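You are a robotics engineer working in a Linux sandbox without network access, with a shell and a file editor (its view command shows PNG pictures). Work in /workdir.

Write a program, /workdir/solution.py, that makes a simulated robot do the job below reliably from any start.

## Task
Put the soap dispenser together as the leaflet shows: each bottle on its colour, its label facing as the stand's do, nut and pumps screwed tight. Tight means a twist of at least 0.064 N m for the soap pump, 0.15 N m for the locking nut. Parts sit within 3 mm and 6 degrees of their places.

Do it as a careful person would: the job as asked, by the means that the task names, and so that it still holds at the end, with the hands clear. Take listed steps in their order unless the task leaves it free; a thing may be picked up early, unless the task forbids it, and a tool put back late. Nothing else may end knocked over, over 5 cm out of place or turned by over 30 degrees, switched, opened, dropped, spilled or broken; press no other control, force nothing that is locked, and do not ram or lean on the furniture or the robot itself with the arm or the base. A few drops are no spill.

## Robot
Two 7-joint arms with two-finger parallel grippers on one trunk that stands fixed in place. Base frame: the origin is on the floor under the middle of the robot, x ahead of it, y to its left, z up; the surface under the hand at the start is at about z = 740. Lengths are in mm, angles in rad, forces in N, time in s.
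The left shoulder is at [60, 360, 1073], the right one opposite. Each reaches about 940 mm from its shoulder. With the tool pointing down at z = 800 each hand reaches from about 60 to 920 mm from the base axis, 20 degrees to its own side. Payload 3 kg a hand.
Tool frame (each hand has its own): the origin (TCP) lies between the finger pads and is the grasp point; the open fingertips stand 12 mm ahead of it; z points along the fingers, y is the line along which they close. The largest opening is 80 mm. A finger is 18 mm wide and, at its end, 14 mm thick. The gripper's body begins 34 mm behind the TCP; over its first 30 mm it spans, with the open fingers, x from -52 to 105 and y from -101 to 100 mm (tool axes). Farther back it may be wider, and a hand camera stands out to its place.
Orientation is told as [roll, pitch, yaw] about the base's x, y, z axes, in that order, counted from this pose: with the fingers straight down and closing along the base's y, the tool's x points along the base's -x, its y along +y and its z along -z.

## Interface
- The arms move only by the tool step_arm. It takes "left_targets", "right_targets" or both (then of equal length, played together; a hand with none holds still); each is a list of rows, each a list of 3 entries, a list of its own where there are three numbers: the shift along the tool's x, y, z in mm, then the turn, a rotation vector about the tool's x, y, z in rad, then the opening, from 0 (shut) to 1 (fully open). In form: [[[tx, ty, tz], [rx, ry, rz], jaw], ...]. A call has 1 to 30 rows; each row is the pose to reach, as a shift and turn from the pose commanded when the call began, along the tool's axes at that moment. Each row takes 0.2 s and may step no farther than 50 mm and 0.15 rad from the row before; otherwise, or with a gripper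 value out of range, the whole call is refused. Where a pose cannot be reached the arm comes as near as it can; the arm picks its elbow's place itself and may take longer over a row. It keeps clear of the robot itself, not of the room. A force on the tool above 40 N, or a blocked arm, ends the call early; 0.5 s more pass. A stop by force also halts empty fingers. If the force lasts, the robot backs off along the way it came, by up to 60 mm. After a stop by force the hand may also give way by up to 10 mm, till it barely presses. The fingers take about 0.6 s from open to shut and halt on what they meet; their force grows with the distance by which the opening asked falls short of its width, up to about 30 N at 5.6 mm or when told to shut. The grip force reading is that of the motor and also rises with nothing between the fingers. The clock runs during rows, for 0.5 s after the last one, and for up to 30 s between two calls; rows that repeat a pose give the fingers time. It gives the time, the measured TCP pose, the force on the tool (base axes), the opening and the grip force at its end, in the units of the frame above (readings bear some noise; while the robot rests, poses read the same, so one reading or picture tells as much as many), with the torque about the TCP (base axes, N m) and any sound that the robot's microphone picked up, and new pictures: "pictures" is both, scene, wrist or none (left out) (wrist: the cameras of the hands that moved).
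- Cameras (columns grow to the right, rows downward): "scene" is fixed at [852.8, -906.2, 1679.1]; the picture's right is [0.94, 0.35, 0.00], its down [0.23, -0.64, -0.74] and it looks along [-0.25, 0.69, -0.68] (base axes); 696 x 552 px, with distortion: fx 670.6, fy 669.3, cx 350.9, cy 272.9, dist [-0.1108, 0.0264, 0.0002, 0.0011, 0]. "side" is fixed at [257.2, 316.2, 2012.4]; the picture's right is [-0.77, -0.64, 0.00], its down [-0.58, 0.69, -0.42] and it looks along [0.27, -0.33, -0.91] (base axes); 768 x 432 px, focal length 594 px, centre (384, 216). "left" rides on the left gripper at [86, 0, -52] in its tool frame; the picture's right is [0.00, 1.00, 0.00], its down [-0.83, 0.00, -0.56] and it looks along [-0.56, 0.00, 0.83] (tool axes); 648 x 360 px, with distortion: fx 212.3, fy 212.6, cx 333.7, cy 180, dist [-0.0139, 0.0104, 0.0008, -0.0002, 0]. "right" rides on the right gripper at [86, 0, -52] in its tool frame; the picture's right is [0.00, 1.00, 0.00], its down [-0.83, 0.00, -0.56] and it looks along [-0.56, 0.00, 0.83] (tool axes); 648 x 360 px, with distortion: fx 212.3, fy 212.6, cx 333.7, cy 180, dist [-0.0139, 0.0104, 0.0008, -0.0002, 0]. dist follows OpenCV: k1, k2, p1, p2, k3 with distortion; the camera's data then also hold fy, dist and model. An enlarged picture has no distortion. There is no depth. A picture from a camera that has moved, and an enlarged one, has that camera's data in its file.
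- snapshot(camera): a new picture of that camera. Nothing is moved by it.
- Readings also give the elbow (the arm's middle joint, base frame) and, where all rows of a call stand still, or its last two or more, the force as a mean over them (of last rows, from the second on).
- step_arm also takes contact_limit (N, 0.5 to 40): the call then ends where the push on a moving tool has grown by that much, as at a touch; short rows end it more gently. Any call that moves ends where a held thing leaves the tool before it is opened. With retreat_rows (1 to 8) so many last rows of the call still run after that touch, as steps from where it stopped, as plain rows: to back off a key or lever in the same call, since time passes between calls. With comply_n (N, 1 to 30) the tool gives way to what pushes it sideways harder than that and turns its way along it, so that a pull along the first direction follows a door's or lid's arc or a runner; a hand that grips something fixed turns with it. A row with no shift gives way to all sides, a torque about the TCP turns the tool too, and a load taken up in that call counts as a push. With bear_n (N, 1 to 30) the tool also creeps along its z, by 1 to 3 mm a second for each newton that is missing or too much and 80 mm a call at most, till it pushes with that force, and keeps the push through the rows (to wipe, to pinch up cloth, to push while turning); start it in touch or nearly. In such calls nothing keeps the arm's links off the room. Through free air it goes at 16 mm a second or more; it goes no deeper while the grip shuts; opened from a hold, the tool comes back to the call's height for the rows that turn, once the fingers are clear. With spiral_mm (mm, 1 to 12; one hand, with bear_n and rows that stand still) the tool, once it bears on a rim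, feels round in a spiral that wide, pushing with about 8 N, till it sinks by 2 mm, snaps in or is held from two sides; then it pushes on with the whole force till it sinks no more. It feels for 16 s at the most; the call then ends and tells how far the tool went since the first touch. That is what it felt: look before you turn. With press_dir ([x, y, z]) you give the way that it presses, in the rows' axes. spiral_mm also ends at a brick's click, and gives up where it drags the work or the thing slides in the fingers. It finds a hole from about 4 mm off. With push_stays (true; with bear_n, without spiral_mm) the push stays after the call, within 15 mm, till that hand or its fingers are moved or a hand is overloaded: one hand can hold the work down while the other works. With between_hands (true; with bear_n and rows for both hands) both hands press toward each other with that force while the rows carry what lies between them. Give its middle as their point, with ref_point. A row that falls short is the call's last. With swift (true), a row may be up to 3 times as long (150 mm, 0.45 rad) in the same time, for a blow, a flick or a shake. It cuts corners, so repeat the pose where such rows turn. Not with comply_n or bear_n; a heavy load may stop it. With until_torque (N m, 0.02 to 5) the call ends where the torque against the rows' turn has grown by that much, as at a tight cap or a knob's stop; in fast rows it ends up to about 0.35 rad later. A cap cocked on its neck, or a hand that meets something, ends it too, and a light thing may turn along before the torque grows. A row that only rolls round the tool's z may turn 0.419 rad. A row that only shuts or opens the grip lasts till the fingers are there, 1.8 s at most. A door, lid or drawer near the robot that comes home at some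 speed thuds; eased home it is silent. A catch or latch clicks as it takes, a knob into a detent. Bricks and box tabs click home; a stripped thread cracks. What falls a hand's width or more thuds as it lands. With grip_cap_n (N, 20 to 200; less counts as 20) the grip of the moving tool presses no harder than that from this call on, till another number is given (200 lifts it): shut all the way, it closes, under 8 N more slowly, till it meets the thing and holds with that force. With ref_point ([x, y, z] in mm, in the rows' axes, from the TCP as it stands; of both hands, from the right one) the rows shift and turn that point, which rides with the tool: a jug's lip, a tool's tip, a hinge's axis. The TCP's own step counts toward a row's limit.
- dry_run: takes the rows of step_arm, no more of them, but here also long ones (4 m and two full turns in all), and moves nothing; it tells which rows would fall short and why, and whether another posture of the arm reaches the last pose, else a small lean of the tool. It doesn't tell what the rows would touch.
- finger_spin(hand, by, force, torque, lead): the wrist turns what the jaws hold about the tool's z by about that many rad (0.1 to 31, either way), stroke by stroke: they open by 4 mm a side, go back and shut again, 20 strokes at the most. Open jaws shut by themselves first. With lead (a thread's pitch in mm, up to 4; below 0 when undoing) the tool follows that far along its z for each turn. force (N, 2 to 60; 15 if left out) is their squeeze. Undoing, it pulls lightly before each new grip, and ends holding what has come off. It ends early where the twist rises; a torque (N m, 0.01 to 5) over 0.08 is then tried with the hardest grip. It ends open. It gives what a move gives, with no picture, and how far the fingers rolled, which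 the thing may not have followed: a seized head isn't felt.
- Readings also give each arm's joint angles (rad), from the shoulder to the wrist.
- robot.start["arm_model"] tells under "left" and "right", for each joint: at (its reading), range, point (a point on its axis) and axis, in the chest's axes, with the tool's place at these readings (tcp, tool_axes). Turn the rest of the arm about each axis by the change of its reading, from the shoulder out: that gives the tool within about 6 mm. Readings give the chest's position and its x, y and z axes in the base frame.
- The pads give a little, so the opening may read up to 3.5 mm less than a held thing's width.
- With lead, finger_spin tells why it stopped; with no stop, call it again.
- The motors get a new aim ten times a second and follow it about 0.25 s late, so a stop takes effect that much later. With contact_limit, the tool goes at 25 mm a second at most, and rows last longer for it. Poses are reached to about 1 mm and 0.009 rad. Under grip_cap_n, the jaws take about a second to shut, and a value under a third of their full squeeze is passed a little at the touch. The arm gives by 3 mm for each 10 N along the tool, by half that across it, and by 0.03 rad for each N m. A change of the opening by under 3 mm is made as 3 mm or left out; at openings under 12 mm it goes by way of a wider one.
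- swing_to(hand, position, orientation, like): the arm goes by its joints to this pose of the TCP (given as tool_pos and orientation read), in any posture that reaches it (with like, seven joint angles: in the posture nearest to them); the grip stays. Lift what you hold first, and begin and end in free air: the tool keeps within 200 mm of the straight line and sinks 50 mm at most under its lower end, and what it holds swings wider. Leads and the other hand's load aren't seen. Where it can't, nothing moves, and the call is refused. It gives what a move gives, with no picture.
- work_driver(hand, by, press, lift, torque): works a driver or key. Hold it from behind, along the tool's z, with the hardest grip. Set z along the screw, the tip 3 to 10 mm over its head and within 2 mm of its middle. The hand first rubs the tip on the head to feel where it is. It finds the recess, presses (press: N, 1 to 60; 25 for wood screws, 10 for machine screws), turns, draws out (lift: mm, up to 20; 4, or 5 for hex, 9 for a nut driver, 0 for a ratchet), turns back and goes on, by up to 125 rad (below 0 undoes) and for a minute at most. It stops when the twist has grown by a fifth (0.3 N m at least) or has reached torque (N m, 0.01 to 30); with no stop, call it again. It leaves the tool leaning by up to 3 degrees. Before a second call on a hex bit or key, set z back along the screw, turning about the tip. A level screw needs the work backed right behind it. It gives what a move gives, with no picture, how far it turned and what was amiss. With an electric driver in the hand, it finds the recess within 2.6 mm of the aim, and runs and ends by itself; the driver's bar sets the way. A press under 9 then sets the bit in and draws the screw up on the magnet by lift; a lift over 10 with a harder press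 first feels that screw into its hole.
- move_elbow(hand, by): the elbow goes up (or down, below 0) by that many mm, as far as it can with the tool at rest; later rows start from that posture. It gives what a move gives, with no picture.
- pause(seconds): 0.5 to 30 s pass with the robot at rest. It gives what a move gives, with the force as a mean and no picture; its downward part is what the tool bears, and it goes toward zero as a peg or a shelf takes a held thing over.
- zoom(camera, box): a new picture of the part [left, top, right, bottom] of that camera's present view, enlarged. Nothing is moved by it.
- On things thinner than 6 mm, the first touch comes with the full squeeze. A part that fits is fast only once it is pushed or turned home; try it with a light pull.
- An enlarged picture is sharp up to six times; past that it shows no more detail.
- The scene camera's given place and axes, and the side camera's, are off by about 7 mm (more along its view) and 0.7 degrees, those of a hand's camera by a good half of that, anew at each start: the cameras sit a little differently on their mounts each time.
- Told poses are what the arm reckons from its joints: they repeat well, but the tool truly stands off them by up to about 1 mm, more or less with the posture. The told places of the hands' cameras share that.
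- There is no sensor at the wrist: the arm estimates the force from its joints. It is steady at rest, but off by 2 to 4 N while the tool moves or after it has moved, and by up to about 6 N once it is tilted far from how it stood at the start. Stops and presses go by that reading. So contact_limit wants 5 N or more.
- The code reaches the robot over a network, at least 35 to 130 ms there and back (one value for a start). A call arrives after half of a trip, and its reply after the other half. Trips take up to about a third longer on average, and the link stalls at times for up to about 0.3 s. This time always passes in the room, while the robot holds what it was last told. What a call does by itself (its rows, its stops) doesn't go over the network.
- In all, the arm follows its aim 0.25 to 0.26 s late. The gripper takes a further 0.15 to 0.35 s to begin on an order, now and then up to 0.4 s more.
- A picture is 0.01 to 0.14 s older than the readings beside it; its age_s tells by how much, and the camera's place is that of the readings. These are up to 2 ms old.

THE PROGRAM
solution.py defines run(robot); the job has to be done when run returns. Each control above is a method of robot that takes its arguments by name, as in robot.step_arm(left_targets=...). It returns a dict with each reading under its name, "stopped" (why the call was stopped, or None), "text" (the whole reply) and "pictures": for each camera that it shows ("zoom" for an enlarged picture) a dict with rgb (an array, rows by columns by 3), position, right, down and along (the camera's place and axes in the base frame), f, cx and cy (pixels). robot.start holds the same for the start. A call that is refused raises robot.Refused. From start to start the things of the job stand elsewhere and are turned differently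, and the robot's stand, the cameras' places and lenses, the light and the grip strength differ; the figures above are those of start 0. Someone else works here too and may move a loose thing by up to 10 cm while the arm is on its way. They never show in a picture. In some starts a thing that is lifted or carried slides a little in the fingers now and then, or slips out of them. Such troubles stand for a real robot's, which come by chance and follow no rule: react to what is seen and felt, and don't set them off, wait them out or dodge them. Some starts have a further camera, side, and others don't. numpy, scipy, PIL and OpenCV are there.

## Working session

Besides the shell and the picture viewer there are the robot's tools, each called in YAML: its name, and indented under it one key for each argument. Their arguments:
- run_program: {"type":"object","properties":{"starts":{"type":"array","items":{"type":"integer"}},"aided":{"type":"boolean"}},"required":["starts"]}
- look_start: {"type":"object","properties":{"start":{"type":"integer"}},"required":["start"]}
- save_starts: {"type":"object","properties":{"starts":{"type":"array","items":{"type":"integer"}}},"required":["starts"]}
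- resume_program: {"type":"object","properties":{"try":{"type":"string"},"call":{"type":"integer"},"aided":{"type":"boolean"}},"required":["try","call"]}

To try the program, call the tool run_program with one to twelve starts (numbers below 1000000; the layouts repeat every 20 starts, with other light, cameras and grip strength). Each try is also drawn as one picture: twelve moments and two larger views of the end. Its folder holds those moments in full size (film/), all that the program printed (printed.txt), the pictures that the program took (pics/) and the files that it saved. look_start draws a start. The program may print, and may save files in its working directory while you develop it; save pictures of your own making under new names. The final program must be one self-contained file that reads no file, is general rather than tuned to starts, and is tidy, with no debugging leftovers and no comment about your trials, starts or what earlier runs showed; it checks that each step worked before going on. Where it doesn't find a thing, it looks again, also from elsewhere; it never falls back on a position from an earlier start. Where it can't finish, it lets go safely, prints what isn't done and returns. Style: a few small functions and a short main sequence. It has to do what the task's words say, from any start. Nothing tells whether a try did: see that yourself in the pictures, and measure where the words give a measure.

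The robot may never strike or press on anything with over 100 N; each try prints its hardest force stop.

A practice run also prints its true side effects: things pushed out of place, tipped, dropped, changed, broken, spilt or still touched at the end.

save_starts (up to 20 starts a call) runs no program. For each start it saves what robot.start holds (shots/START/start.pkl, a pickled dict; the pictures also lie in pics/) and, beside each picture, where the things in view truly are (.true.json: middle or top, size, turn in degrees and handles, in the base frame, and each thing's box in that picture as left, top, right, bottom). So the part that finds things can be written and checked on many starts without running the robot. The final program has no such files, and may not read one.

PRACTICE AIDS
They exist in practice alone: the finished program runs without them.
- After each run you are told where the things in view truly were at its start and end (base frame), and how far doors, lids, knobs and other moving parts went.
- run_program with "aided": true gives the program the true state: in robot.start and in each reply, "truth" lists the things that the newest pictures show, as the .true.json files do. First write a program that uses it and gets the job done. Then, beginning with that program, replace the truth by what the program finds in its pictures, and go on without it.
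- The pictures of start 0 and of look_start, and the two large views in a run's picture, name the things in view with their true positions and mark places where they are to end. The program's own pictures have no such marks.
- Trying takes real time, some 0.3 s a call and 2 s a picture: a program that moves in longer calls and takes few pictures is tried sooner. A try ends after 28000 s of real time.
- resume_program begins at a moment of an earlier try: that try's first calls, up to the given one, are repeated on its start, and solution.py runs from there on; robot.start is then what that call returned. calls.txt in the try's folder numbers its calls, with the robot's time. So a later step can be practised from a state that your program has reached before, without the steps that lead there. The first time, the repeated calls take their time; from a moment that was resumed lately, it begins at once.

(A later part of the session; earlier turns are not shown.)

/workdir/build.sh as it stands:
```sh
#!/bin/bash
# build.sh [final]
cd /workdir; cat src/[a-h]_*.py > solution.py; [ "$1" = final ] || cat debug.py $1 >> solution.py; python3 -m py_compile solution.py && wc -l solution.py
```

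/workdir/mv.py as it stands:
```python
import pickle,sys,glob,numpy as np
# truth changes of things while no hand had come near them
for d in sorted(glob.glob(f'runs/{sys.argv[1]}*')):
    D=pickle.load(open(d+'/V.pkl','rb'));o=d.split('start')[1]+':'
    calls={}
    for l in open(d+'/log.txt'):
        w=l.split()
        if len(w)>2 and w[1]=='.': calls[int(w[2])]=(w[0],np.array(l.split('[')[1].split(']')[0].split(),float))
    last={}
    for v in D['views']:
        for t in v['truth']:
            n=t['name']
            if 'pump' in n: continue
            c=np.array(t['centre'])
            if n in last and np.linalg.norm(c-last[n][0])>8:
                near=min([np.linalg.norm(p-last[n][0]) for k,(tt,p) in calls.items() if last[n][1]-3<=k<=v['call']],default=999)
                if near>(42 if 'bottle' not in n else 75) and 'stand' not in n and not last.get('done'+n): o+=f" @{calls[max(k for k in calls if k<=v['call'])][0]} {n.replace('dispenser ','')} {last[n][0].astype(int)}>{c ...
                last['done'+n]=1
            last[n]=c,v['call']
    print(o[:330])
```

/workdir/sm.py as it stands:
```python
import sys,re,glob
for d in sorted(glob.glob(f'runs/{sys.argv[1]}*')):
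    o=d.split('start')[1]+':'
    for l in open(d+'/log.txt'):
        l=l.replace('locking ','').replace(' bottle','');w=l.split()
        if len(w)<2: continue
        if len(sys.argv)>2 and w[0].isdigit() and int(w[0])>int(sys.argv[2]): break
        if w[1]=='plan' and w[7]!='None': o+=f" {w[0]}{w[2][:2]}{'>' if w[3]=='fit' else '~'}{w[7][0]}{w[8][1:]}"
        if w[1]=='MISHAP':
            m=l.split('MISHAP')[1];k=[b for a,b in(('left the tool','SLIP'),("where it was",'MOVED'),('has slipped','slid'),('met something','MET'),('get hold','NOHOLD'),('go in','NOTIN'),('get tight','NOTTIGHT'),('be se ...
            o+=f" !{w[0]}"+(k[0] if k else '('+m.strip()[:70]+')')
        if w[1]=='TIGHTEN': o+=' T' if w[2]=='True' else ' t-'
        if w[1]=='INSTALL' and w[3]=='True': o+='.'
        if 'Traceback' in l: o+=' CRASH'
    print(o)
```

```bash
cd /workdir && python3 sm.py 019 | cut -c1-420; python3 mv.py 019 | cut -c1-250;  python3 mv.py 021 | cut -c1-250; python3 mv.py 025 | cut -c1-250
```

```text
20: 83ye>l42. 124bl~l42 156bl>l42 209bl>r22 !251NOTIN !268MOVED 286bl~r42 !313slid !317slid 342bl~r42 377bl~l42 !390MOVED 408bl~r42 450bl>r42 496bl>l22. 559gr>l42. 622ba>l52. 660nu>r24 t- T T T T 842nu>r24 !853SLIP 870nu>r24 !886SLIP 903nu>r24 !919SLIP 939nu>r24 !958slid !963SLIP 983nu>r24 !998SLIP 1018nu>r24 !1037SLIP 1052nu>r24 !1071slid !1074slid 1092nu>r24 !1108SLIP !1112SLIP
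21: 122gr~l42 161ye>l42 210ye>l42. 248bl~l42 282bl>l42. 328gr~l42 364gr>l42 408gr>l22. 455ba>l52. 487nu>l24 t- t- t- T. 690pu>l30 !720slid 763pu>r30 T. 856pu~r30 890pu>r30 T !968MOVED !1077UNSEEN !1140UNSEEN !1205UNSEEN !1359UNSEEN !1423UNSEEN !1534UNSEEN !1624UNSEEN
22: 91nu~l24 125pu~r41 !143MOVED 159pu~r45 !199MOVED 222ye>l42 258ye>l42. 308bl~l42 345bl>l42. 387gr>l42. 434ba>l52. 466nu>r24 T 589nu>r24 !611NOTIN !622MOVED 639nu>l24 !668slid 691nu~r24 !714SLIP 728pu~r13 !751slid !756slid 791pu~r41 884nu>r24 !891MOVED 938nu~r24 !952MET !956MET
23: 90ye>r42. 131bl>r42. 176gr>l42. 238ba>l52. 276nu>r24 314nu>r24 336nu>r24 365nu>r24 396nu>r24 428nu>r24 452nu>r24 493nu>r24 !514NOTIN 544nu>r24 589nu>r24 615nu>r24 637nu>r24 !678NOTIN
24: 37ye>l42. 112bl>l42. 165gr>l42. 226ba>l52. 265nu>r24 T T 431nu>r24 !442SLIP 490nu>r24 !517slid !520SLIP 568nu>r24 588nu>r24 !599SLIP 622nu>r24 !649SLIP 673nu>r24 !696SLIP 713nu~l24 !735MET 756nu~l24 !778SLIP !781SLIP
25: 91ye>l42 130ye>l42 174ye>l42. 213bl>l42 !230SLIP 248bl>r42 !271SLIP 296bl>l42 !315SLIP 333bl>l22 !349SLIP 368bl>l22 !387SLIP 405bl~l42 442bl>l42. 490gr>l42. 548ba>l52. 589nu>l24 T 704nu>r24 !723SLIP 740nu>r24 !758SLIP 783nu>r24 !817NOTIN !822(stopped in row 2 (right hand): the force on the tool passed its limit ) 842nu~l24 !860MET 879nu~r24 !895MET 918nu~r24 !936MET 961nu~r24 1000nu~r24 !1019MET !1091MET
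27: 40nu~l24 103ye>l42. 138bl>l42. 182gr>l42 235gr>l22 281gr>l22 334gr>l22 385gr>l22 !429NOTIN !447MOVED 464gr>l22 !507NOTIN 542gr>l22. 592ba>l52. 626nu>l24 !640SLIP !950SLIP
28: 39ye>l42. 115bl>l42. 156gr>r42. 210ba>l52. 249nu>r24 !267MET 289nu>r24 t- T 426nu>r24 452nu>r24 !473NOTIN !485MOVED 503nu>r24 !521SLIP 537nu>r24 !554SLIP 574nu>r24 !595SLIP 612nu>r24 !629SLIP 648nu>r24 !664SLIP 683nu>r24 !701SLIP 721nu>r24 !738SLIP 757nu>r24 !774SLIP !778SLIP
20: @927 work board [625 -41 784]>[627 -66 784] near209
21:
22: @720 soap leaflet [1004  120  873]>[1011  125  873] near216
23:
24:
25:
27:
28: @527 work board [625 -40 784]>[625 -53 784] near209
20:
21:
23:
24: @181 locking bar [535 -40 758]>[531  36 758] near54
25:
28:
22:
26:
27: @85 locking nut [790  13 759]>[800  70 759] near57
29:
30:
31:
```

```bash
cd /workdir && python3 mock.py 12 13 14 15 16 17 18 19; ./build.sh; cp -r src bak/src_027
```

```text
13 ye:l42/26 bl:l42/0 gr:l42/0 ba:l52/0 nu:l24/1|.spin(np.pi, thread.tight) for _ in range(5))
           ^^^^^^^^^^^^^^^^^^^^^^^^^^^^^^^^^^^^^^^^^^^^^^^^^^^^^^^^^^^^^^^^
  File "src/h_work.py", line 209, in <genexpr>
    return 2 in accumulate(arm.spin(np.pi, thread.tight) for _ in range(5))
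                           ~~~~~~~~^^^^^^^^^^^^^^^^^^^^^
  File "src/f_robot.py", line 122, in spin
    stopped = self.call("finger_spin", hand=self.name, by=by, force=60, torque=torque)["stopped"]
              ~~~~~~~~~^^^^^^^^^^^^^^^^^^^^^^^^^^^^^^^^^^^^^^^^^^^^^^^^^^^^^^^^^^^^^^^
  File "src/f_robot.py", line 54, in call
    reply = getattr(self.robot, control)(**arguments)
TypeError: Robot.finger_spin() got an unexpected keyword argument 'force'
 sim284 pics50 cpu5
12 pu:r45/15 ye:l42/0 bl:r42/20 bl:r42/0 gr:l42/0 ba:r52/0 nu:r24/20|.spin(np.pi, thread.tight) for _ in range(5))
           ^^^^^^^^^^^^^^^^^^^^^^^^^^^^^^^^^^^^^^^^^^^^^^^^^^^^^^^^^^^^^^^^
  File "src/h_work.py", line 209, in <genexpr>
    return 2 in accumulate(arm.spin(np.pi, thread.tight) for _ in range(5))
                           ~~~~~~~~^^^^^^^^^^^^^^^^^^^^^
  File "src/f_robot.py", line 122, in spin
    stopped = self.call("finger_spin", hand=self.name, by=by, force=60, torque=torque)["stopped"]
              ~~~~~~~~~^^^^^^^^^^^^^^^^^^^^^^^^^^^^^^^^^^^^^^^^^^^^^^^^^^^^^^^^^^^^^^^
  File "src/f_robot.py", line 54, in call
    reply = getattr(self.robot, control)(**arguments)
TypeError: Robot.finger_spin() got an unexpected keyword argument 'force'
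 sim375 pics62 cpu6
15 ye:l42/0 ye:r42/0 bl:l42/0 gr:l42/35 gr:l42/0 ba:l52/0 nu:l24/32|.spin(np.pi, thread.tight) for _ in range(5))
           ^^^^^^^^^^^^^^^^^^^^^^^^^^^^^^^^^^^^^^^^^^^^^^^^^^^^^^^^^^^^^^^^
  File "src/h_work.py", line 209, in <genexpr>
    return 2 in accumulate(arm.spin(np.pi, thread.tight) for _ in range(5))
                           ~~~~~~~~^^^^^^^^^^^^^^^^^^^^^
  File "src/f_robot.py", line 122, in spin
    stopped = self.call("finger_spin", hand=self.name, by=by, force=60, torque=torque)["stopped"]
              ~~~~~~~~~^^^^^^^^^^^^^^^^^^^^^^^^^^^^^^^^^^^^^^^^^^^^^^^^^^^^^^^^^^^^^^^
  File "src/f_robot.py", line 54, in call
    reply = getattr(self.robot, control)(**arguments)
TypeError: Robot.finger_spin() got an unexpected keyword argument 'force'
 sim363 pics65 cpu6
16 nu:r24/8 ye:r42/36 ye:l42/0 bl:l42/0 gr:l42/0 gr:l42/8 ba:l52/0 nu:r24/0|.spin(np.pi, thread.tight) for _ in range(5))
           ^^^^^^^^^^^^^^^^^^^^^^^^^^^^^^^^^^^^^^^^^^^^^^^^^^^^^^^^^^^^^^^^
  File "src/h_work.py", line 209, in <genexpr>
    return 2 in accumulate(arm.spin(np.pi, thread.tight) for _ in range(5))
                           ~~~~~~~~^^^^^^^^^^^^^^^^^^^^^
  File "src/f_robot.py", line 122, in spin
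    stopped = self.call("finger_spin", hand=self.name, by=by, force=60, torque=torque)["stopped"]
              ~~~~~~~~~^^^^^^^^^^^^^^^^^^^^^^^^^^^^^^^^^^^^^^^^^^^^^^^^^^^^^^^^^^^^^^^
  File "src/f_robot.py", line 54, in call
    reply = getattr(self.robot, control)(**arguments)
TypeError: Robot.finger_spin() got an unexpected keyword argument 'force'
 sim391 pics68 cpu7
14 ba:r52/0 pu:r30/22* ye:l42/0 bl:l42/0 bl:l42/0 bl:l42/0 bl:l42/0 bl:l42/0 bl:l42/0 bl:l42/0 bl:l42/0 bl:l42/0 bl:l42/0 bl:l42/0 bl:l42/0 bl:l42/0 bl:l42/0 MISHAP(at the blue bottle: it takes too many mo) Stopped at the blue bottle: it takes too many moves. Not fitted: blue bottle, green bottle, locking  sim582 pics106 cpu14
18 ye:l42/0 bl:r42/0 gr:l42/0 ba:l52/0 nu:l24/1|.spin(np.pi, thread.tight) for _ in range(5))
           ^^^^^^^^^^^^^^^^^^^^^^^^^^^^^^^^^^^^^^^^^^^^^^^^^^^^^^^^^^^^^^^^
  File "src/h_work.py", line 209, in <genexpr>
    return 2 in accumulate(arm.spin(np.pi, thread.tight) for _ in range(5))
                           ~~~~~~~~^^^^^^^^^^^^^^^^^^^^^
  File "src/f_robot.py", line 122, in spin
    stopped = self.call("finger_spin", hand=self.name, by=by, force=60, torque=torque)["stopped"]
              ~~~~~~~~~^^^^^^^^^^^^^^^^^^^^^^^^^^^^^^^^^^^^^^^^^^^^^^^^^^^^^^^^^^^^^^^
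  File "src/f_robot.py", line 54, in call
    reply = getattr(self.robot, control)(**arguments)
TypeError: Robot.finger_spin() got an unexpected keyword argument 'force'
 sim300 pics50 cpu5
17 ba:r52/0 ba:r52/0 pu:r13/4* ye:l42/0 bl:r42/0 gr:r22/0 ba:r52/0 nu:r24/0|.spin(np.pi, thread.tight) for _ in range(5))
           ^^^^^^^^^^^^^^^^^^^^^^^^^^^^^^^^^^^^^^^^^^^^^^^^^^^^^^^^^^^^^^^^
  File "src/h_work.py", line 209, in <genexpr>
    return 2 in accumulate(arm.spin(np.pi, thread.tight) for _ in range(5))
                           ~~~~~~~~^^^^^^^^^^^^^^^^^^^^^
  File "src/f_robot.py", line 122, in spin
    stopped = self.call("finger_spin", hand=self.name, by=by, force=60, torque=torque)["stopped"]
              ~~~~~~~~~^^^^^^^^^^^^^^^^^^^^^^^^^^^^^^^^^^^^^^^^^^^^^^^^^^^^^^^^^^^^^^^
  File "src/f_robot.py", line 54, in call
    reply = getattr(self.robot, control)(**arguments)
TypeError: Robot.finger_spin() got an unexpected keyword argument 'force'
 sim395 pics68 cpu8
19 pu:l41/15 ye:r42/35 bl:l42/0 gr:l42/0 ba:l52/0 nu:l24/45|||||||||||||| MISHAP(at the locking nut: it takes too many mo) Stopped at the locking nut: it takes too many moves. Not fitted: locking nut, pump, pump, pump. sim359 pics82 cpu7
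1574 solution.py
```

run_program:
  starts: [32,33,34,35,36,37,38,39,42,47]
  aided: true

```text
start 32: the program ran to its end; ended at 957 s after 658 calls; force stops 0; side effects: none; picture: runs/027_start32/film.png
truly, at the start (base frame, mm): yellow dispenser bottle middle [534.0, 193.0, 811.0], turned -152.0 degrees; blue dispenser bottle middle [810.0, 17.0, 811.0], turned 99.0 degrees; green dispenser bottle middle [680.0, 235.0, 811.0], turned -169.0 degrees; locking bar middle [585.0, -40.0, 758.0], turned -90.0 degrees; soap pump middle [534.0, -292.0, 764.0], turned 173.0 degrees; soap pump middle [710.0, -228.0, 766.0], turned 104.0 degrees; soap pump middle [637.0, -317.0, 764.0], turned -118.0 degrees; locking nut middle [703.0, -303.0, 759.0], turned -149.0 degrees; dispenser work board middle [675.0, -40.0, 784.0], turned -90.0 degrees; dispenser stand middle [705.0, -40.0, 813.0], turned -90.0 degrees
truly, at the end (base frame, mm): yellow dispenser bottle middle [705.0, 22.0, 821.0], turned -92.0 degrees; blue dispenser bottle middle [705.0, -40.0, 821.0], turned -92.0 degrees; green dispenser bottle middle [705.0, -102.0, 821.0], turned -92.0 degrees; locking bar middle [704.0, -40.0, 857.0], turned -90.0 degrees; soap pump middle [701.0, 21.0, 850.0], turned -86.0 degrees; soap pump middle [701.0, -102.0, 850.0], turned -93.0 degrees; soap pump middle [706.0, -37.0, 850.0], turned 153.0 degrees; locking nut middle [705.0, -158.0, 873.0], turned -123.0 degrees
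The dispenser is assembled.
t 956.7 calls 657 mishaps 3

start 33: the program ran to its end; ended at 629 s after 429 calls; force stops 0; side effects: none; picture: runs/027_start33/film.png
truly, at the start (base frame, mm): yellow dispenser bottle middle [555.0, 425.0, 761.0], turned 65.0 degrees; blue dispenser bottle middle [521.0, 274.0, 811.0], turned 163.0 degrees; green dispenser bottle middle [753.0, 300.0, 811.0], turned 16.0 degrees; locking bar middle [535.0, 60.0, 758.0], turned -90.0 degrees; soap pump middle [874.0, -282.0, 753.0], turned -60.0 degrees; soap pump middle [459.0, 56.0, 752.0], turned -168.0 degrees; soap pump middle [515.0, -271.0, 753.0], turned 68.0 degrees; locking nut middle [459.0, -54.0, 748.0], turned -95.0 degrees; dispenser work board middle [625.0, 60.0, 784.0], turned -90.0 degrees; dispenser stand middle [655.0, 60.0, 813.0], turned -90.0 degrees
truly, at the end (base frame, mm): yellow dispenser bottle middle [655.0, 122.0, 821.0], turned -92.0 degrees; blue dispenser bottle middle [654.0, 60.0, 821.0], turned -92.0 degrees; green dispenser bottle middle [654.0, -2.0, 821.0], turned -92.0 degrees; locking bar middle [654.0, 61.0, 857.0], turned -90.0 degrees; soap pump middle [651.0, 60.0, 850.0], turned -94.0 degrees; soap pump middle [651.0, -2.0, 850.0], turned -93.0 degrees; soap pump middle [651.0, 122.0, 850.0], turned -93.0 degrees; locking nut middle [654.0, -58.0, 873.0], turned -129.0 degrees
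truly, parts that move: iron heat dial turns from 0 (shut) to 270 (open) degrees: 0 at the start, 0 to 0 on the way, 0 at the end
The dispenser is assembled.
t 629.3 calls 429 mishaps 0

start 34: the program ran to its end; ended at 834 s after 548 calls; force stops 0; side effects: none; picture: runs/027_start34/film.png
truly, at the start (base frame, mm): yellow dispenser bottle middle [591.0, 304.0, 811.0], turned 89.0 degrees; blue dispenser bottle middle [555.0, 232.0, 811.0], turned -115.0 degrees; green dispenser bottle middle [765.0, 340.0, 811.0], turned 131.0 degrees; locking bar middle [561.0, 23.0, 758.0], turned 93.0 degrees; soap pump middle [754.0, -245.0, 754.0], turned 92.0 degrees; soap pump middle [642.0, -198.0, 764.0], turned 63.0 degrees; soap pump middle [735.0, -47.0, 762.0], turned 73.0 degrees; locking nut middle [481.0, -31.0, 759.0], turned 175.0 degrees; dispenser work board middle [625.0, 60.0, 784.0], turned -90.0 degrees; dispenser stand middle [655.0, 60.0, 813.0], turned -90.0 degrees; soap dispenser leaflet middle [899.0, 39.0, 873.0], turned -91.0 degrees
truly, at the end (base frame, mm): yellow dispenser bottle middle [654.0, 122.0, 821.0], turned -92.0 degrees; blue dispenser bottle middle [654.0, 60.0, 821.0], turned -92.0 degrees; green dispenser bottle middle [654.0, -2.0, 821.0], turned -92.0 degrees; locking bar middle [654.0, 61.0, 857.0], turned 90.0 degrees; soap pump middle [651.0, 122.0, 850.0], turned -95.0 degrees; soap pump middle [651.0, 59.0, 850.0], turned -84.0 degrees; soap pump middle [651.0, -2.0, 850.0], turned -94.0 degrees; locking nut middle [654.0, -58.0, 873.0], turned 139.0 degrees
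truly, parts that move: iron heat dial turns from 0 (shut) to 270 (open) degrees: 0 at the start, 0 to 0 on the way, 0 at the end
The dispenser is assembled.
t 834.3 calls 548 mishaps 1

start 35: the program ran to its end; ended at 677 s after 470 calls; force stops 0; side effects: none; picture: runs/027_start35/film.png
truly, at the start (base frame, mm): yellow dispenser bottle middle [721.0, 252.0, 811.0], turned -37.0 degrees; blue dispenser bottle middle [750.0, 147.0, 811.0], turned -108.0 degrees; green dispenser bottle middle [658.0, 387.0, 761.0], turned 82.0 degrees; locking bar middle [550.0, 31.0, 758.0], turned 101.0 degrees; soap pump middle [664.0, -332.0, 753.0], turned 76.0 degrees; soap pump middle [782.0, -273.0, 754.0], turned -17.0 degrees; soap pump middle [585.0, -258.0, 764.0], turned 86.0 degrees; locking nut middle [462.0, -269.0, 753.0], turned -79.0 degrees; dispenser stand middle [655.0, 10.0, 813.0], turned -90.0 degrees; dispenser work board middle [625.0, 10.0, 784.0], turned -90.0 degrees; soap dispenser leaflet middle [894.0, 87.0, 873.0], turned -88.0 degrees
truly, at the end (base frame, mm): yellow dispenser bottle middle [654.0, 71.0, 821.0], turned -93.0 degrees; blue dispenser bottle middle [653.0, 9.0, 821.0], turned -93.0 degrees; green dispenser bottle middle [653.0, -53.0, 821.0], turned -93.0 degrees; locking bar middle [653.0, 9.0, 857.0], turned 89.0 degrees; soap pump middle [651.0, 71.0, 850.0], turned -81.0 degrees; soap pump middle [650.0, 10.0, 850.0], turned -97.0 degrees; soap pump middle [649.0, -52.0, 850.0], turned -93.0 degrees; locking nut middle [652.0, -109.0, 873.0], turned -4.0 degrees
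truly, parts that move: iron heat dial turns from 0 (shut) to 270 (open) degrees: 0 at the start, 0 to 0 on the way, 0 at the end
The dispenser is assembled.
t 676.7 calls 469 mishaps 1

start 36: the program ran to its end; ended at 892 s after 574 calls; force stops 0; side effects: none; picture: runs/027_start36/film.png
truly, at the start (base frame, mm): yellow dispenser bottle middle [488.0, 239.0, 761.0], turned -117.0 degrees; blue dispenser bottle middle [723.0, 257.0, 811.0], turned 68.0 degrees; green dispenser bottle middle [839.0, 282.0, 811.0], turned -171.0 degrees; locking bar middle [635.0, 10.0, 758.0], turned -90.0 degrees; soap pump middle [627.0, -268.0, 754.0], turned 13.0 degrees; soap pump middle [563.0, -127.0, 754.0], turned -103.0 degrees; soap pump middle [700.0, -323.0, 753.0], turned -115.0 degrees; locking nut middle [831.0, -110.0, 759.0], turned 17.0 degrees; dispenser work board middle [725.0, 10.0, 784.0], turned -90.0 degrees; dispenser stand middle [755.0, 10.0, 813.0], turned -90.0 degrees
truly, at the end (base frame, mm): yellow dispenser bottle middle [755.0, 71.0, 821.0], turned -92.0 degrees; blue dispenser bottle middle [755.0, 9.0, 821.0], turned -92.0 degrees; green dispenser bottle middle [755.0, -53.0, 821.0], turned -92.0 degrees; locking bar middle [754.0, 10.0, 857.0], turned -90.0 degrees; soap pump middle [752.0, -50.0, 850.0], turned -134.0 degrees; soap pump middle [751.0, 72.0, 850.0], turned -94.0 degrees; soap pump middle [751.0, 10.0, 850.0], turned -93.0 degrees; locking nut middle [755.0, -109.0, 873.0], turned -16.0 degrees
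The dispenser is assembled.
t 892.0 calls 574 mishaps 2

start 37: the program ran to its end; ended at 701 s after 478 calls; force stops 0; side effects: none; picture: runs/027_start37/film.png
truly, at the start (base frame, mm): yellow dispenser bottle middle [600.0, 237.0, 811.0], turned -75.0 degrees; blue dispenser bottle middle [514.0, 257.0, 811.0], turned -105.0 degrees; green dispenser bottle middle [732.0, -32.0, 811.0], turned 80.0 degrees; locking bar middle [566.0, 17.0, 758.0], turned 92.0 degrees; soap pump middle [524.0, -187.0, 762.0], turned -86.0 degrees; soap pump middle [748.0, -128.0, 767.0], turned 67.0 degrees; soap pump middle [692.0, -270.0, 764.0], turned -105.0 degrees; locking nut middle [479.0, -34.0, 759.0], turned -62.0 degrees; dispenser stand middle [655.0, 10.0, 813.0], turned -90.0 degrees; dispenser work board middle [625.0, 10.0, 784.0], turned -90.0 degrees; soap dispenser leaflet middle [901.0, 0.0, 873.0], turned -91.0 degrees
truly, at the end (base frame, mm): yellow dispenser bottle middle [655.0, 72.0, 821.0], turned -92.0 degrees; blue dispenser bottle middle [655.0, 10.0, 821.0], turned -92.0 degrees; green dispenser bottle middle [655.0, -52.0, 821.0], turned -92.0 degrees; locking bar middle [655.0, 10.0, 857.0], turned 90.0 degrees; soap pump middle [651.0, 72.0, 850.0], turned -92.0 degrees; soap pump middle [651.0, -52.0, 850.0], turned -93.0 degrees; soap pump middle [653.0, 13.0, 850.0], turned -160.0 degrees; locking nut middle [654.0, -108.0, 873.0], turned -79.0 degrees
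The dispenser is assembled.
t 700.6 calls 478 mishaps 0

start 38: the program ran to its end; ended at 738 s after 516 calls; force stops 0; side effects: none; picture: runs/027_start38/film.png
truly, at the start (base frame, mm): yellow dispenser bottle middle [609.0, 262.0, 811.0], turned 70.0 degrees; blue dispenser bottle middle [485.0, 235.0, 811.0], turned -143.0 degrees; green dispenser bottle middle [745.0, 201.0, 811.0], turned -121.0 degrees; locking bar middle [535.0, 60.0, 758.0], turned -90.0 degrees; soap pump middle [714.0, -190.0, 764.0], turned 73.0 degrees; soap pump middle [657.0, -183.0, 811.0], turned 38.0 degrees; soap pump middle [749.0, -140.0, 764.0], turned -137.0 degrees; locking nut middle [456.0, -48.0, 748.0], turned -109.0 degrees; dispenser stand middle [655.0, 60.0, 813.0], turned -90.0 degrees; dispenser work board middle [625.0, 60.0, 784.0], turned -90.0 degrees; soap dispenser leaflet middle [901.0, 74.0, 873.0], turned -90.0 degrees
truly, at the end (base frame, mm): yellow dispenser bottle middle [654.0, 121.0, 821.0], turned -92.0 degrees; blue dispenser bottle middle [654.0, 59.0, 821.0], turned -92.0 degrees; green dispenser bottle middle [654.0, -3.0, 821.0], turned -92.0 degrees; locking bar middle [655.0, 60.0, 857.0], turned -90.0 degrees; soap pump middle [651.0, 59.0, 850.0], turned -93.0 degrees; soap pump middle [651.0, 121.0, 850.0], turned -84.0 degrees; soap pump middle [651.0, -3.0, 850.0], turned -92.0 degrees; locking nut middle [654.0, -59.0, 873.0], turned -81.0 degrees
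truly, parts that move: iron heat dial turns from 0 (shut) to 270 (open) degrees: 0 at the start, 0 to 0 on the way, 0 at the end
The dispenser is assembled.
t 737.6 calls 516 mishaps 2

start 39: the program ran to its end; ended at 854 s after 512 calls; force stops 0; side effects: none; picture: runs/027_start39/film.png
truly, at the start (base frame, mm): yellow dispenser bottle middle [418.0, 240.0, 761.0], turned 79.0 degrees; blue dispenser bottle middle [553.0, 297.0, 811.0], turned -177.0 degrees; green dispenser bottle middle [671.0, 323.0, 811.0], turned 161.0 degrees; locking bar middle [585.0, 60.0, 758.0], turned -90.0 degrees; soap pump middle [505.0, -220.0, 755.0], turned -148.0 degrees; soap pump middle [689.0, -190.0, 765.0], turned 88.0 degrees; soap pump middle [768.0, 48.0, 764.0], turned 165.0 degrees; locking nut middle [648.0, -243.0, 752.0], turned -11.0 degrees; dispenser work board middle [675.0, 60.0, 784.0], turned -90.0 degrees; dispenser stand middle [705.0, 60.0, 813.0], turned -90.0 degrees
truly, at the end (base frame, mm): yellow dispenser bottle middle [705.0, 121.0, 821.0], turned -92.0 degrees; blue dispenser bottle middle [705.0, 59.0, 821.0], turned -92.0 degrees; green dispenser bottle middle [704.0, -3.0, 821.0], turned -92.0 degrees; locking bar middle [704.0, 60.0, 857.0], turned -90.0 degrees; soap pump middle [701.0, 122.0, 850.0], turned -94.0 degrees; soap pump middle [701.0, -2.0, 850.0], turned -96.0 degrees; soap pump middle [701.0, 60.0, 850.0], turned -95.0 degrees; locking nut middle [704.0, -59.0, 873.0], turned 86.0 degrees
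The dispenser is assembled.
t 853.9 calls 512 mishaps 0

start 42: the program ran to its end; ended at 971 s after 548 calls; force stops 0; side effects: none; picture: runs/027_start42/film.png
truly, at the start (base frame, mm): yellow dispenser bottle middle [647.0, 180.0, 811.0], turned 117.0 degrees; blue dispenser bottle middle [776.0, 494.0, 761.0], turned 11.0 degrees; green dispenser bottle middle [837.0, 266.0, 811.0], turned 103.0 degrees; locking bar middle [631.0, -21.0, 758.0], turned -92.0 degrees; soap pump middle [748.0, -182.0, 753.0], turned -1.0 degrees; soap pump middle [750.0, -46.0, 764.0], turned 77.0 degrees; soap pump middle [819.0, -207.0, 753.0], turned -93.0 degrees; locking nut middle [827.0, 103.0, 759.0], turned -127.0 degrees; dispenser stand middle [755.0, 110.0, 813.0], turned -90.0 degrees; dispenser work board middle [725.0, 110.0, 784.0], turned -90.0 degrees
truly, at the end (base frame, mm): yellow dispenser bottle middle [755.0, 172.0, 821.0], turned -92.0 degrees; blue dispenser bottle middle [755.0, 110.0, 821.0], turned -92.0 degrees; green dispenser bottle middle [754.0, 48.0, 821.0], turned -92.0 degrees; locking bar middle [754.0, 111.0, 857.0], turned -91.0 degrees; soap pump middle [751.0, 48.0, 850.0], turned -93.0 degrees; soap pump middle [751.0, 171.0, 850.0], turned -85.0 degrees; soap pump middle [751.0, 110.0, 850.0], turned -93.0 degrees; locking nut middle [754.0, -8.0, 873.0], turned 121.0 degrees
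The dispenser is assembled.
t 970.5 calls 548 mishaps 1

start 47: the program ran to its end; ended at 896 s after 594 calls; force stops 0; side effects: none; picture: runs/027_start47/film.png
truly, at the start (base frame, mm): yellow dispenser bottle middle [638.0, 361.0, 811.0], turned 51.0 degrees; blue dispenser bottle middle [815.0, 396.0, 811.0], turned -38.0 degrees; green dispenser bottle middle [526.0, 337.0, 811.0], turned 47.0 degrees; locking bar middle [585.0, 110.0, 758.0], turned -90.0 degrees; soap pump middle [772.0, -81.0, 812.0], turned 166.0 degrees; soap pump middle [489.0, 3.0, 752.0], turned 157.0 degrees; soap pump middle [747.0, -171.0, 764.0], turned -103.0 degrees; locking nut middle [790.0, 13.0, 759.0], turned -172.0 degrees; dispenser stand middle [705.0, 110.0, 813.0], turned -90.0 degrees; dispenser work board middle [675.0, 110.0, 784.0], turned -90.0 degrees
truly, at the end (base frame, mm): yellow dispenser bottle middle [705.0, 172.0, 821.0], turned -93.0 degrees; blue dispenser bottle middle [704.0, 110.0, 821.0], turned -93.0 degrees; green dispenser bottle middle [703.0, 47.0, 821.0], turned -93.0 degrees; locking bar middle [704.0, 109.0, 857.0], turned -91.0 degrees; soap pump middle [701.0, 172.0, 850.0], turned -93.0 degrees; soap pump middle [700.0, 110.0, 850.0], turned -96.0 degrees; soap pump middle [700.0, 47.0, 850.0], turned -90.0 degrees; locking nut middle [703.0, -8.0, 873.0], turned 147.0 degrees
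truly, parts that move: iron heat dial turns from 0 (shut) to 270 (open) degrees: 0 at the start, 0 to 0 on the way, 0 at the end
The dispenser is assembled.
t 896.0 calls 594 mishaps 2
```

```bash
cd /workdir && wc -l src/* && python3 sm.py 027
```

```text
  105 src/a_geometry.py
  143 src/b_parts.py
  262 src/c_vision.py
   71 src/d_arm.py
  241 src/e_plan.py
  147 src/f_robot.py
  212 src/g_bench.py
  320 src/h_work.py
 1501 total
32: 41pu~r45 !87SLIP 155ye>l42. 194bl~r42 234bl>r42 !249SLIP 273bl~r42 315bl>r42. 353gr>l42. 391ba>r52. 427nu>r24 T. 570pu~r30 603pu>r30 !618(the right arm refused: it found no way there; nothing moved) 655pu>r30 T. 752pu~r41 783pu>r30 T. 870pu>r30 t- T.
33: 40ye>l42. 109bl>l42. 145gr>l42. 178ba>l52. 207nu>r24 T. 342pu>r30 T. 432pu>r30 T. 514pu~r41 544pu>r30 T.
34: 95ba~r52 138pu~r13 170ye>l42. 209bl>l42. 242gr>l42. 276ba>r52 !292MOVED 317ba>l52. 352nu>r24 T. 498pu~r41 530pu>l30 T. 628pu~r41 663pu>r30 T. 743pu>r30 T.
35: 39ye>l42. 103bl>l42. 134gr~l42 167gr>l42. 205ba>l52. 234nu>l24 !310(the left arm refused: row 1 steps farther than a row can; nothing move) T. 385pu>r30 T. 477pu>r30 t- T. 561pu~r41 593pu>r30 T.
36: 42nu~r24 104ye~r42 137ye>l42 !157SLIP 182ye>l42. 248bl>l42. 283gr~l42 313gr>l42. 344ba>l52. 373nu>r24 !398SLIP 423nu>r24 T. 576pu>l30 T. 674pu~r30 710pu>l30 T. 802pu>r30 T.
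37: 40ba~r52 100pu~r13 131ye>l42. 165bl>r42. 201gr>r22. 236ba>r52. 267nu>r24 T. 407pu>l30 T. 499pu~r41 536pu>r30 T. 617pu>r30 T.
38: 37ye>l42. 105bl>r42. 142gr>l42. 179ba>l52. 207nu>l24 T. 342pu>r30 !351MOVED 369pu>r30 T. 454pu~r41 484pu>r30 t- T. 563pu~r13 !577SLIP 594pu~r13 632pu>l30 T.
39: 39pu~l41 108ye>r42. 172bl>l42. 209gr>l42. 240ba>l52. 268nu>r24 t- T. 513pu~r41 542pu>r30 T. 638pu>l30 t- T. 731pu~r41 769pu>r30 t- T.
42: 46nu~l24 115pu~r45 153ye>l42. 194bl~l42 227bl>l42. 260gr>l42. 296ba>l52. 325nu>r24 t- T. 598pu>l30 T. 691pu~r13 !730MOVED 754pu>r30 T. 864pu>r30 t- T.
47: 38nu~l24 109ye>l42. 143bl>l42. 174gr>l42. 206ba>l52. 235nu>l24 T. 378pu>l30 !384MOVED 406pu~r5 442pu>l30 !480NOTIN 538pu>r30 T. 638pu~l5 671pu>r30 t- T. 771pu~r41 807pu>r30 T.
```

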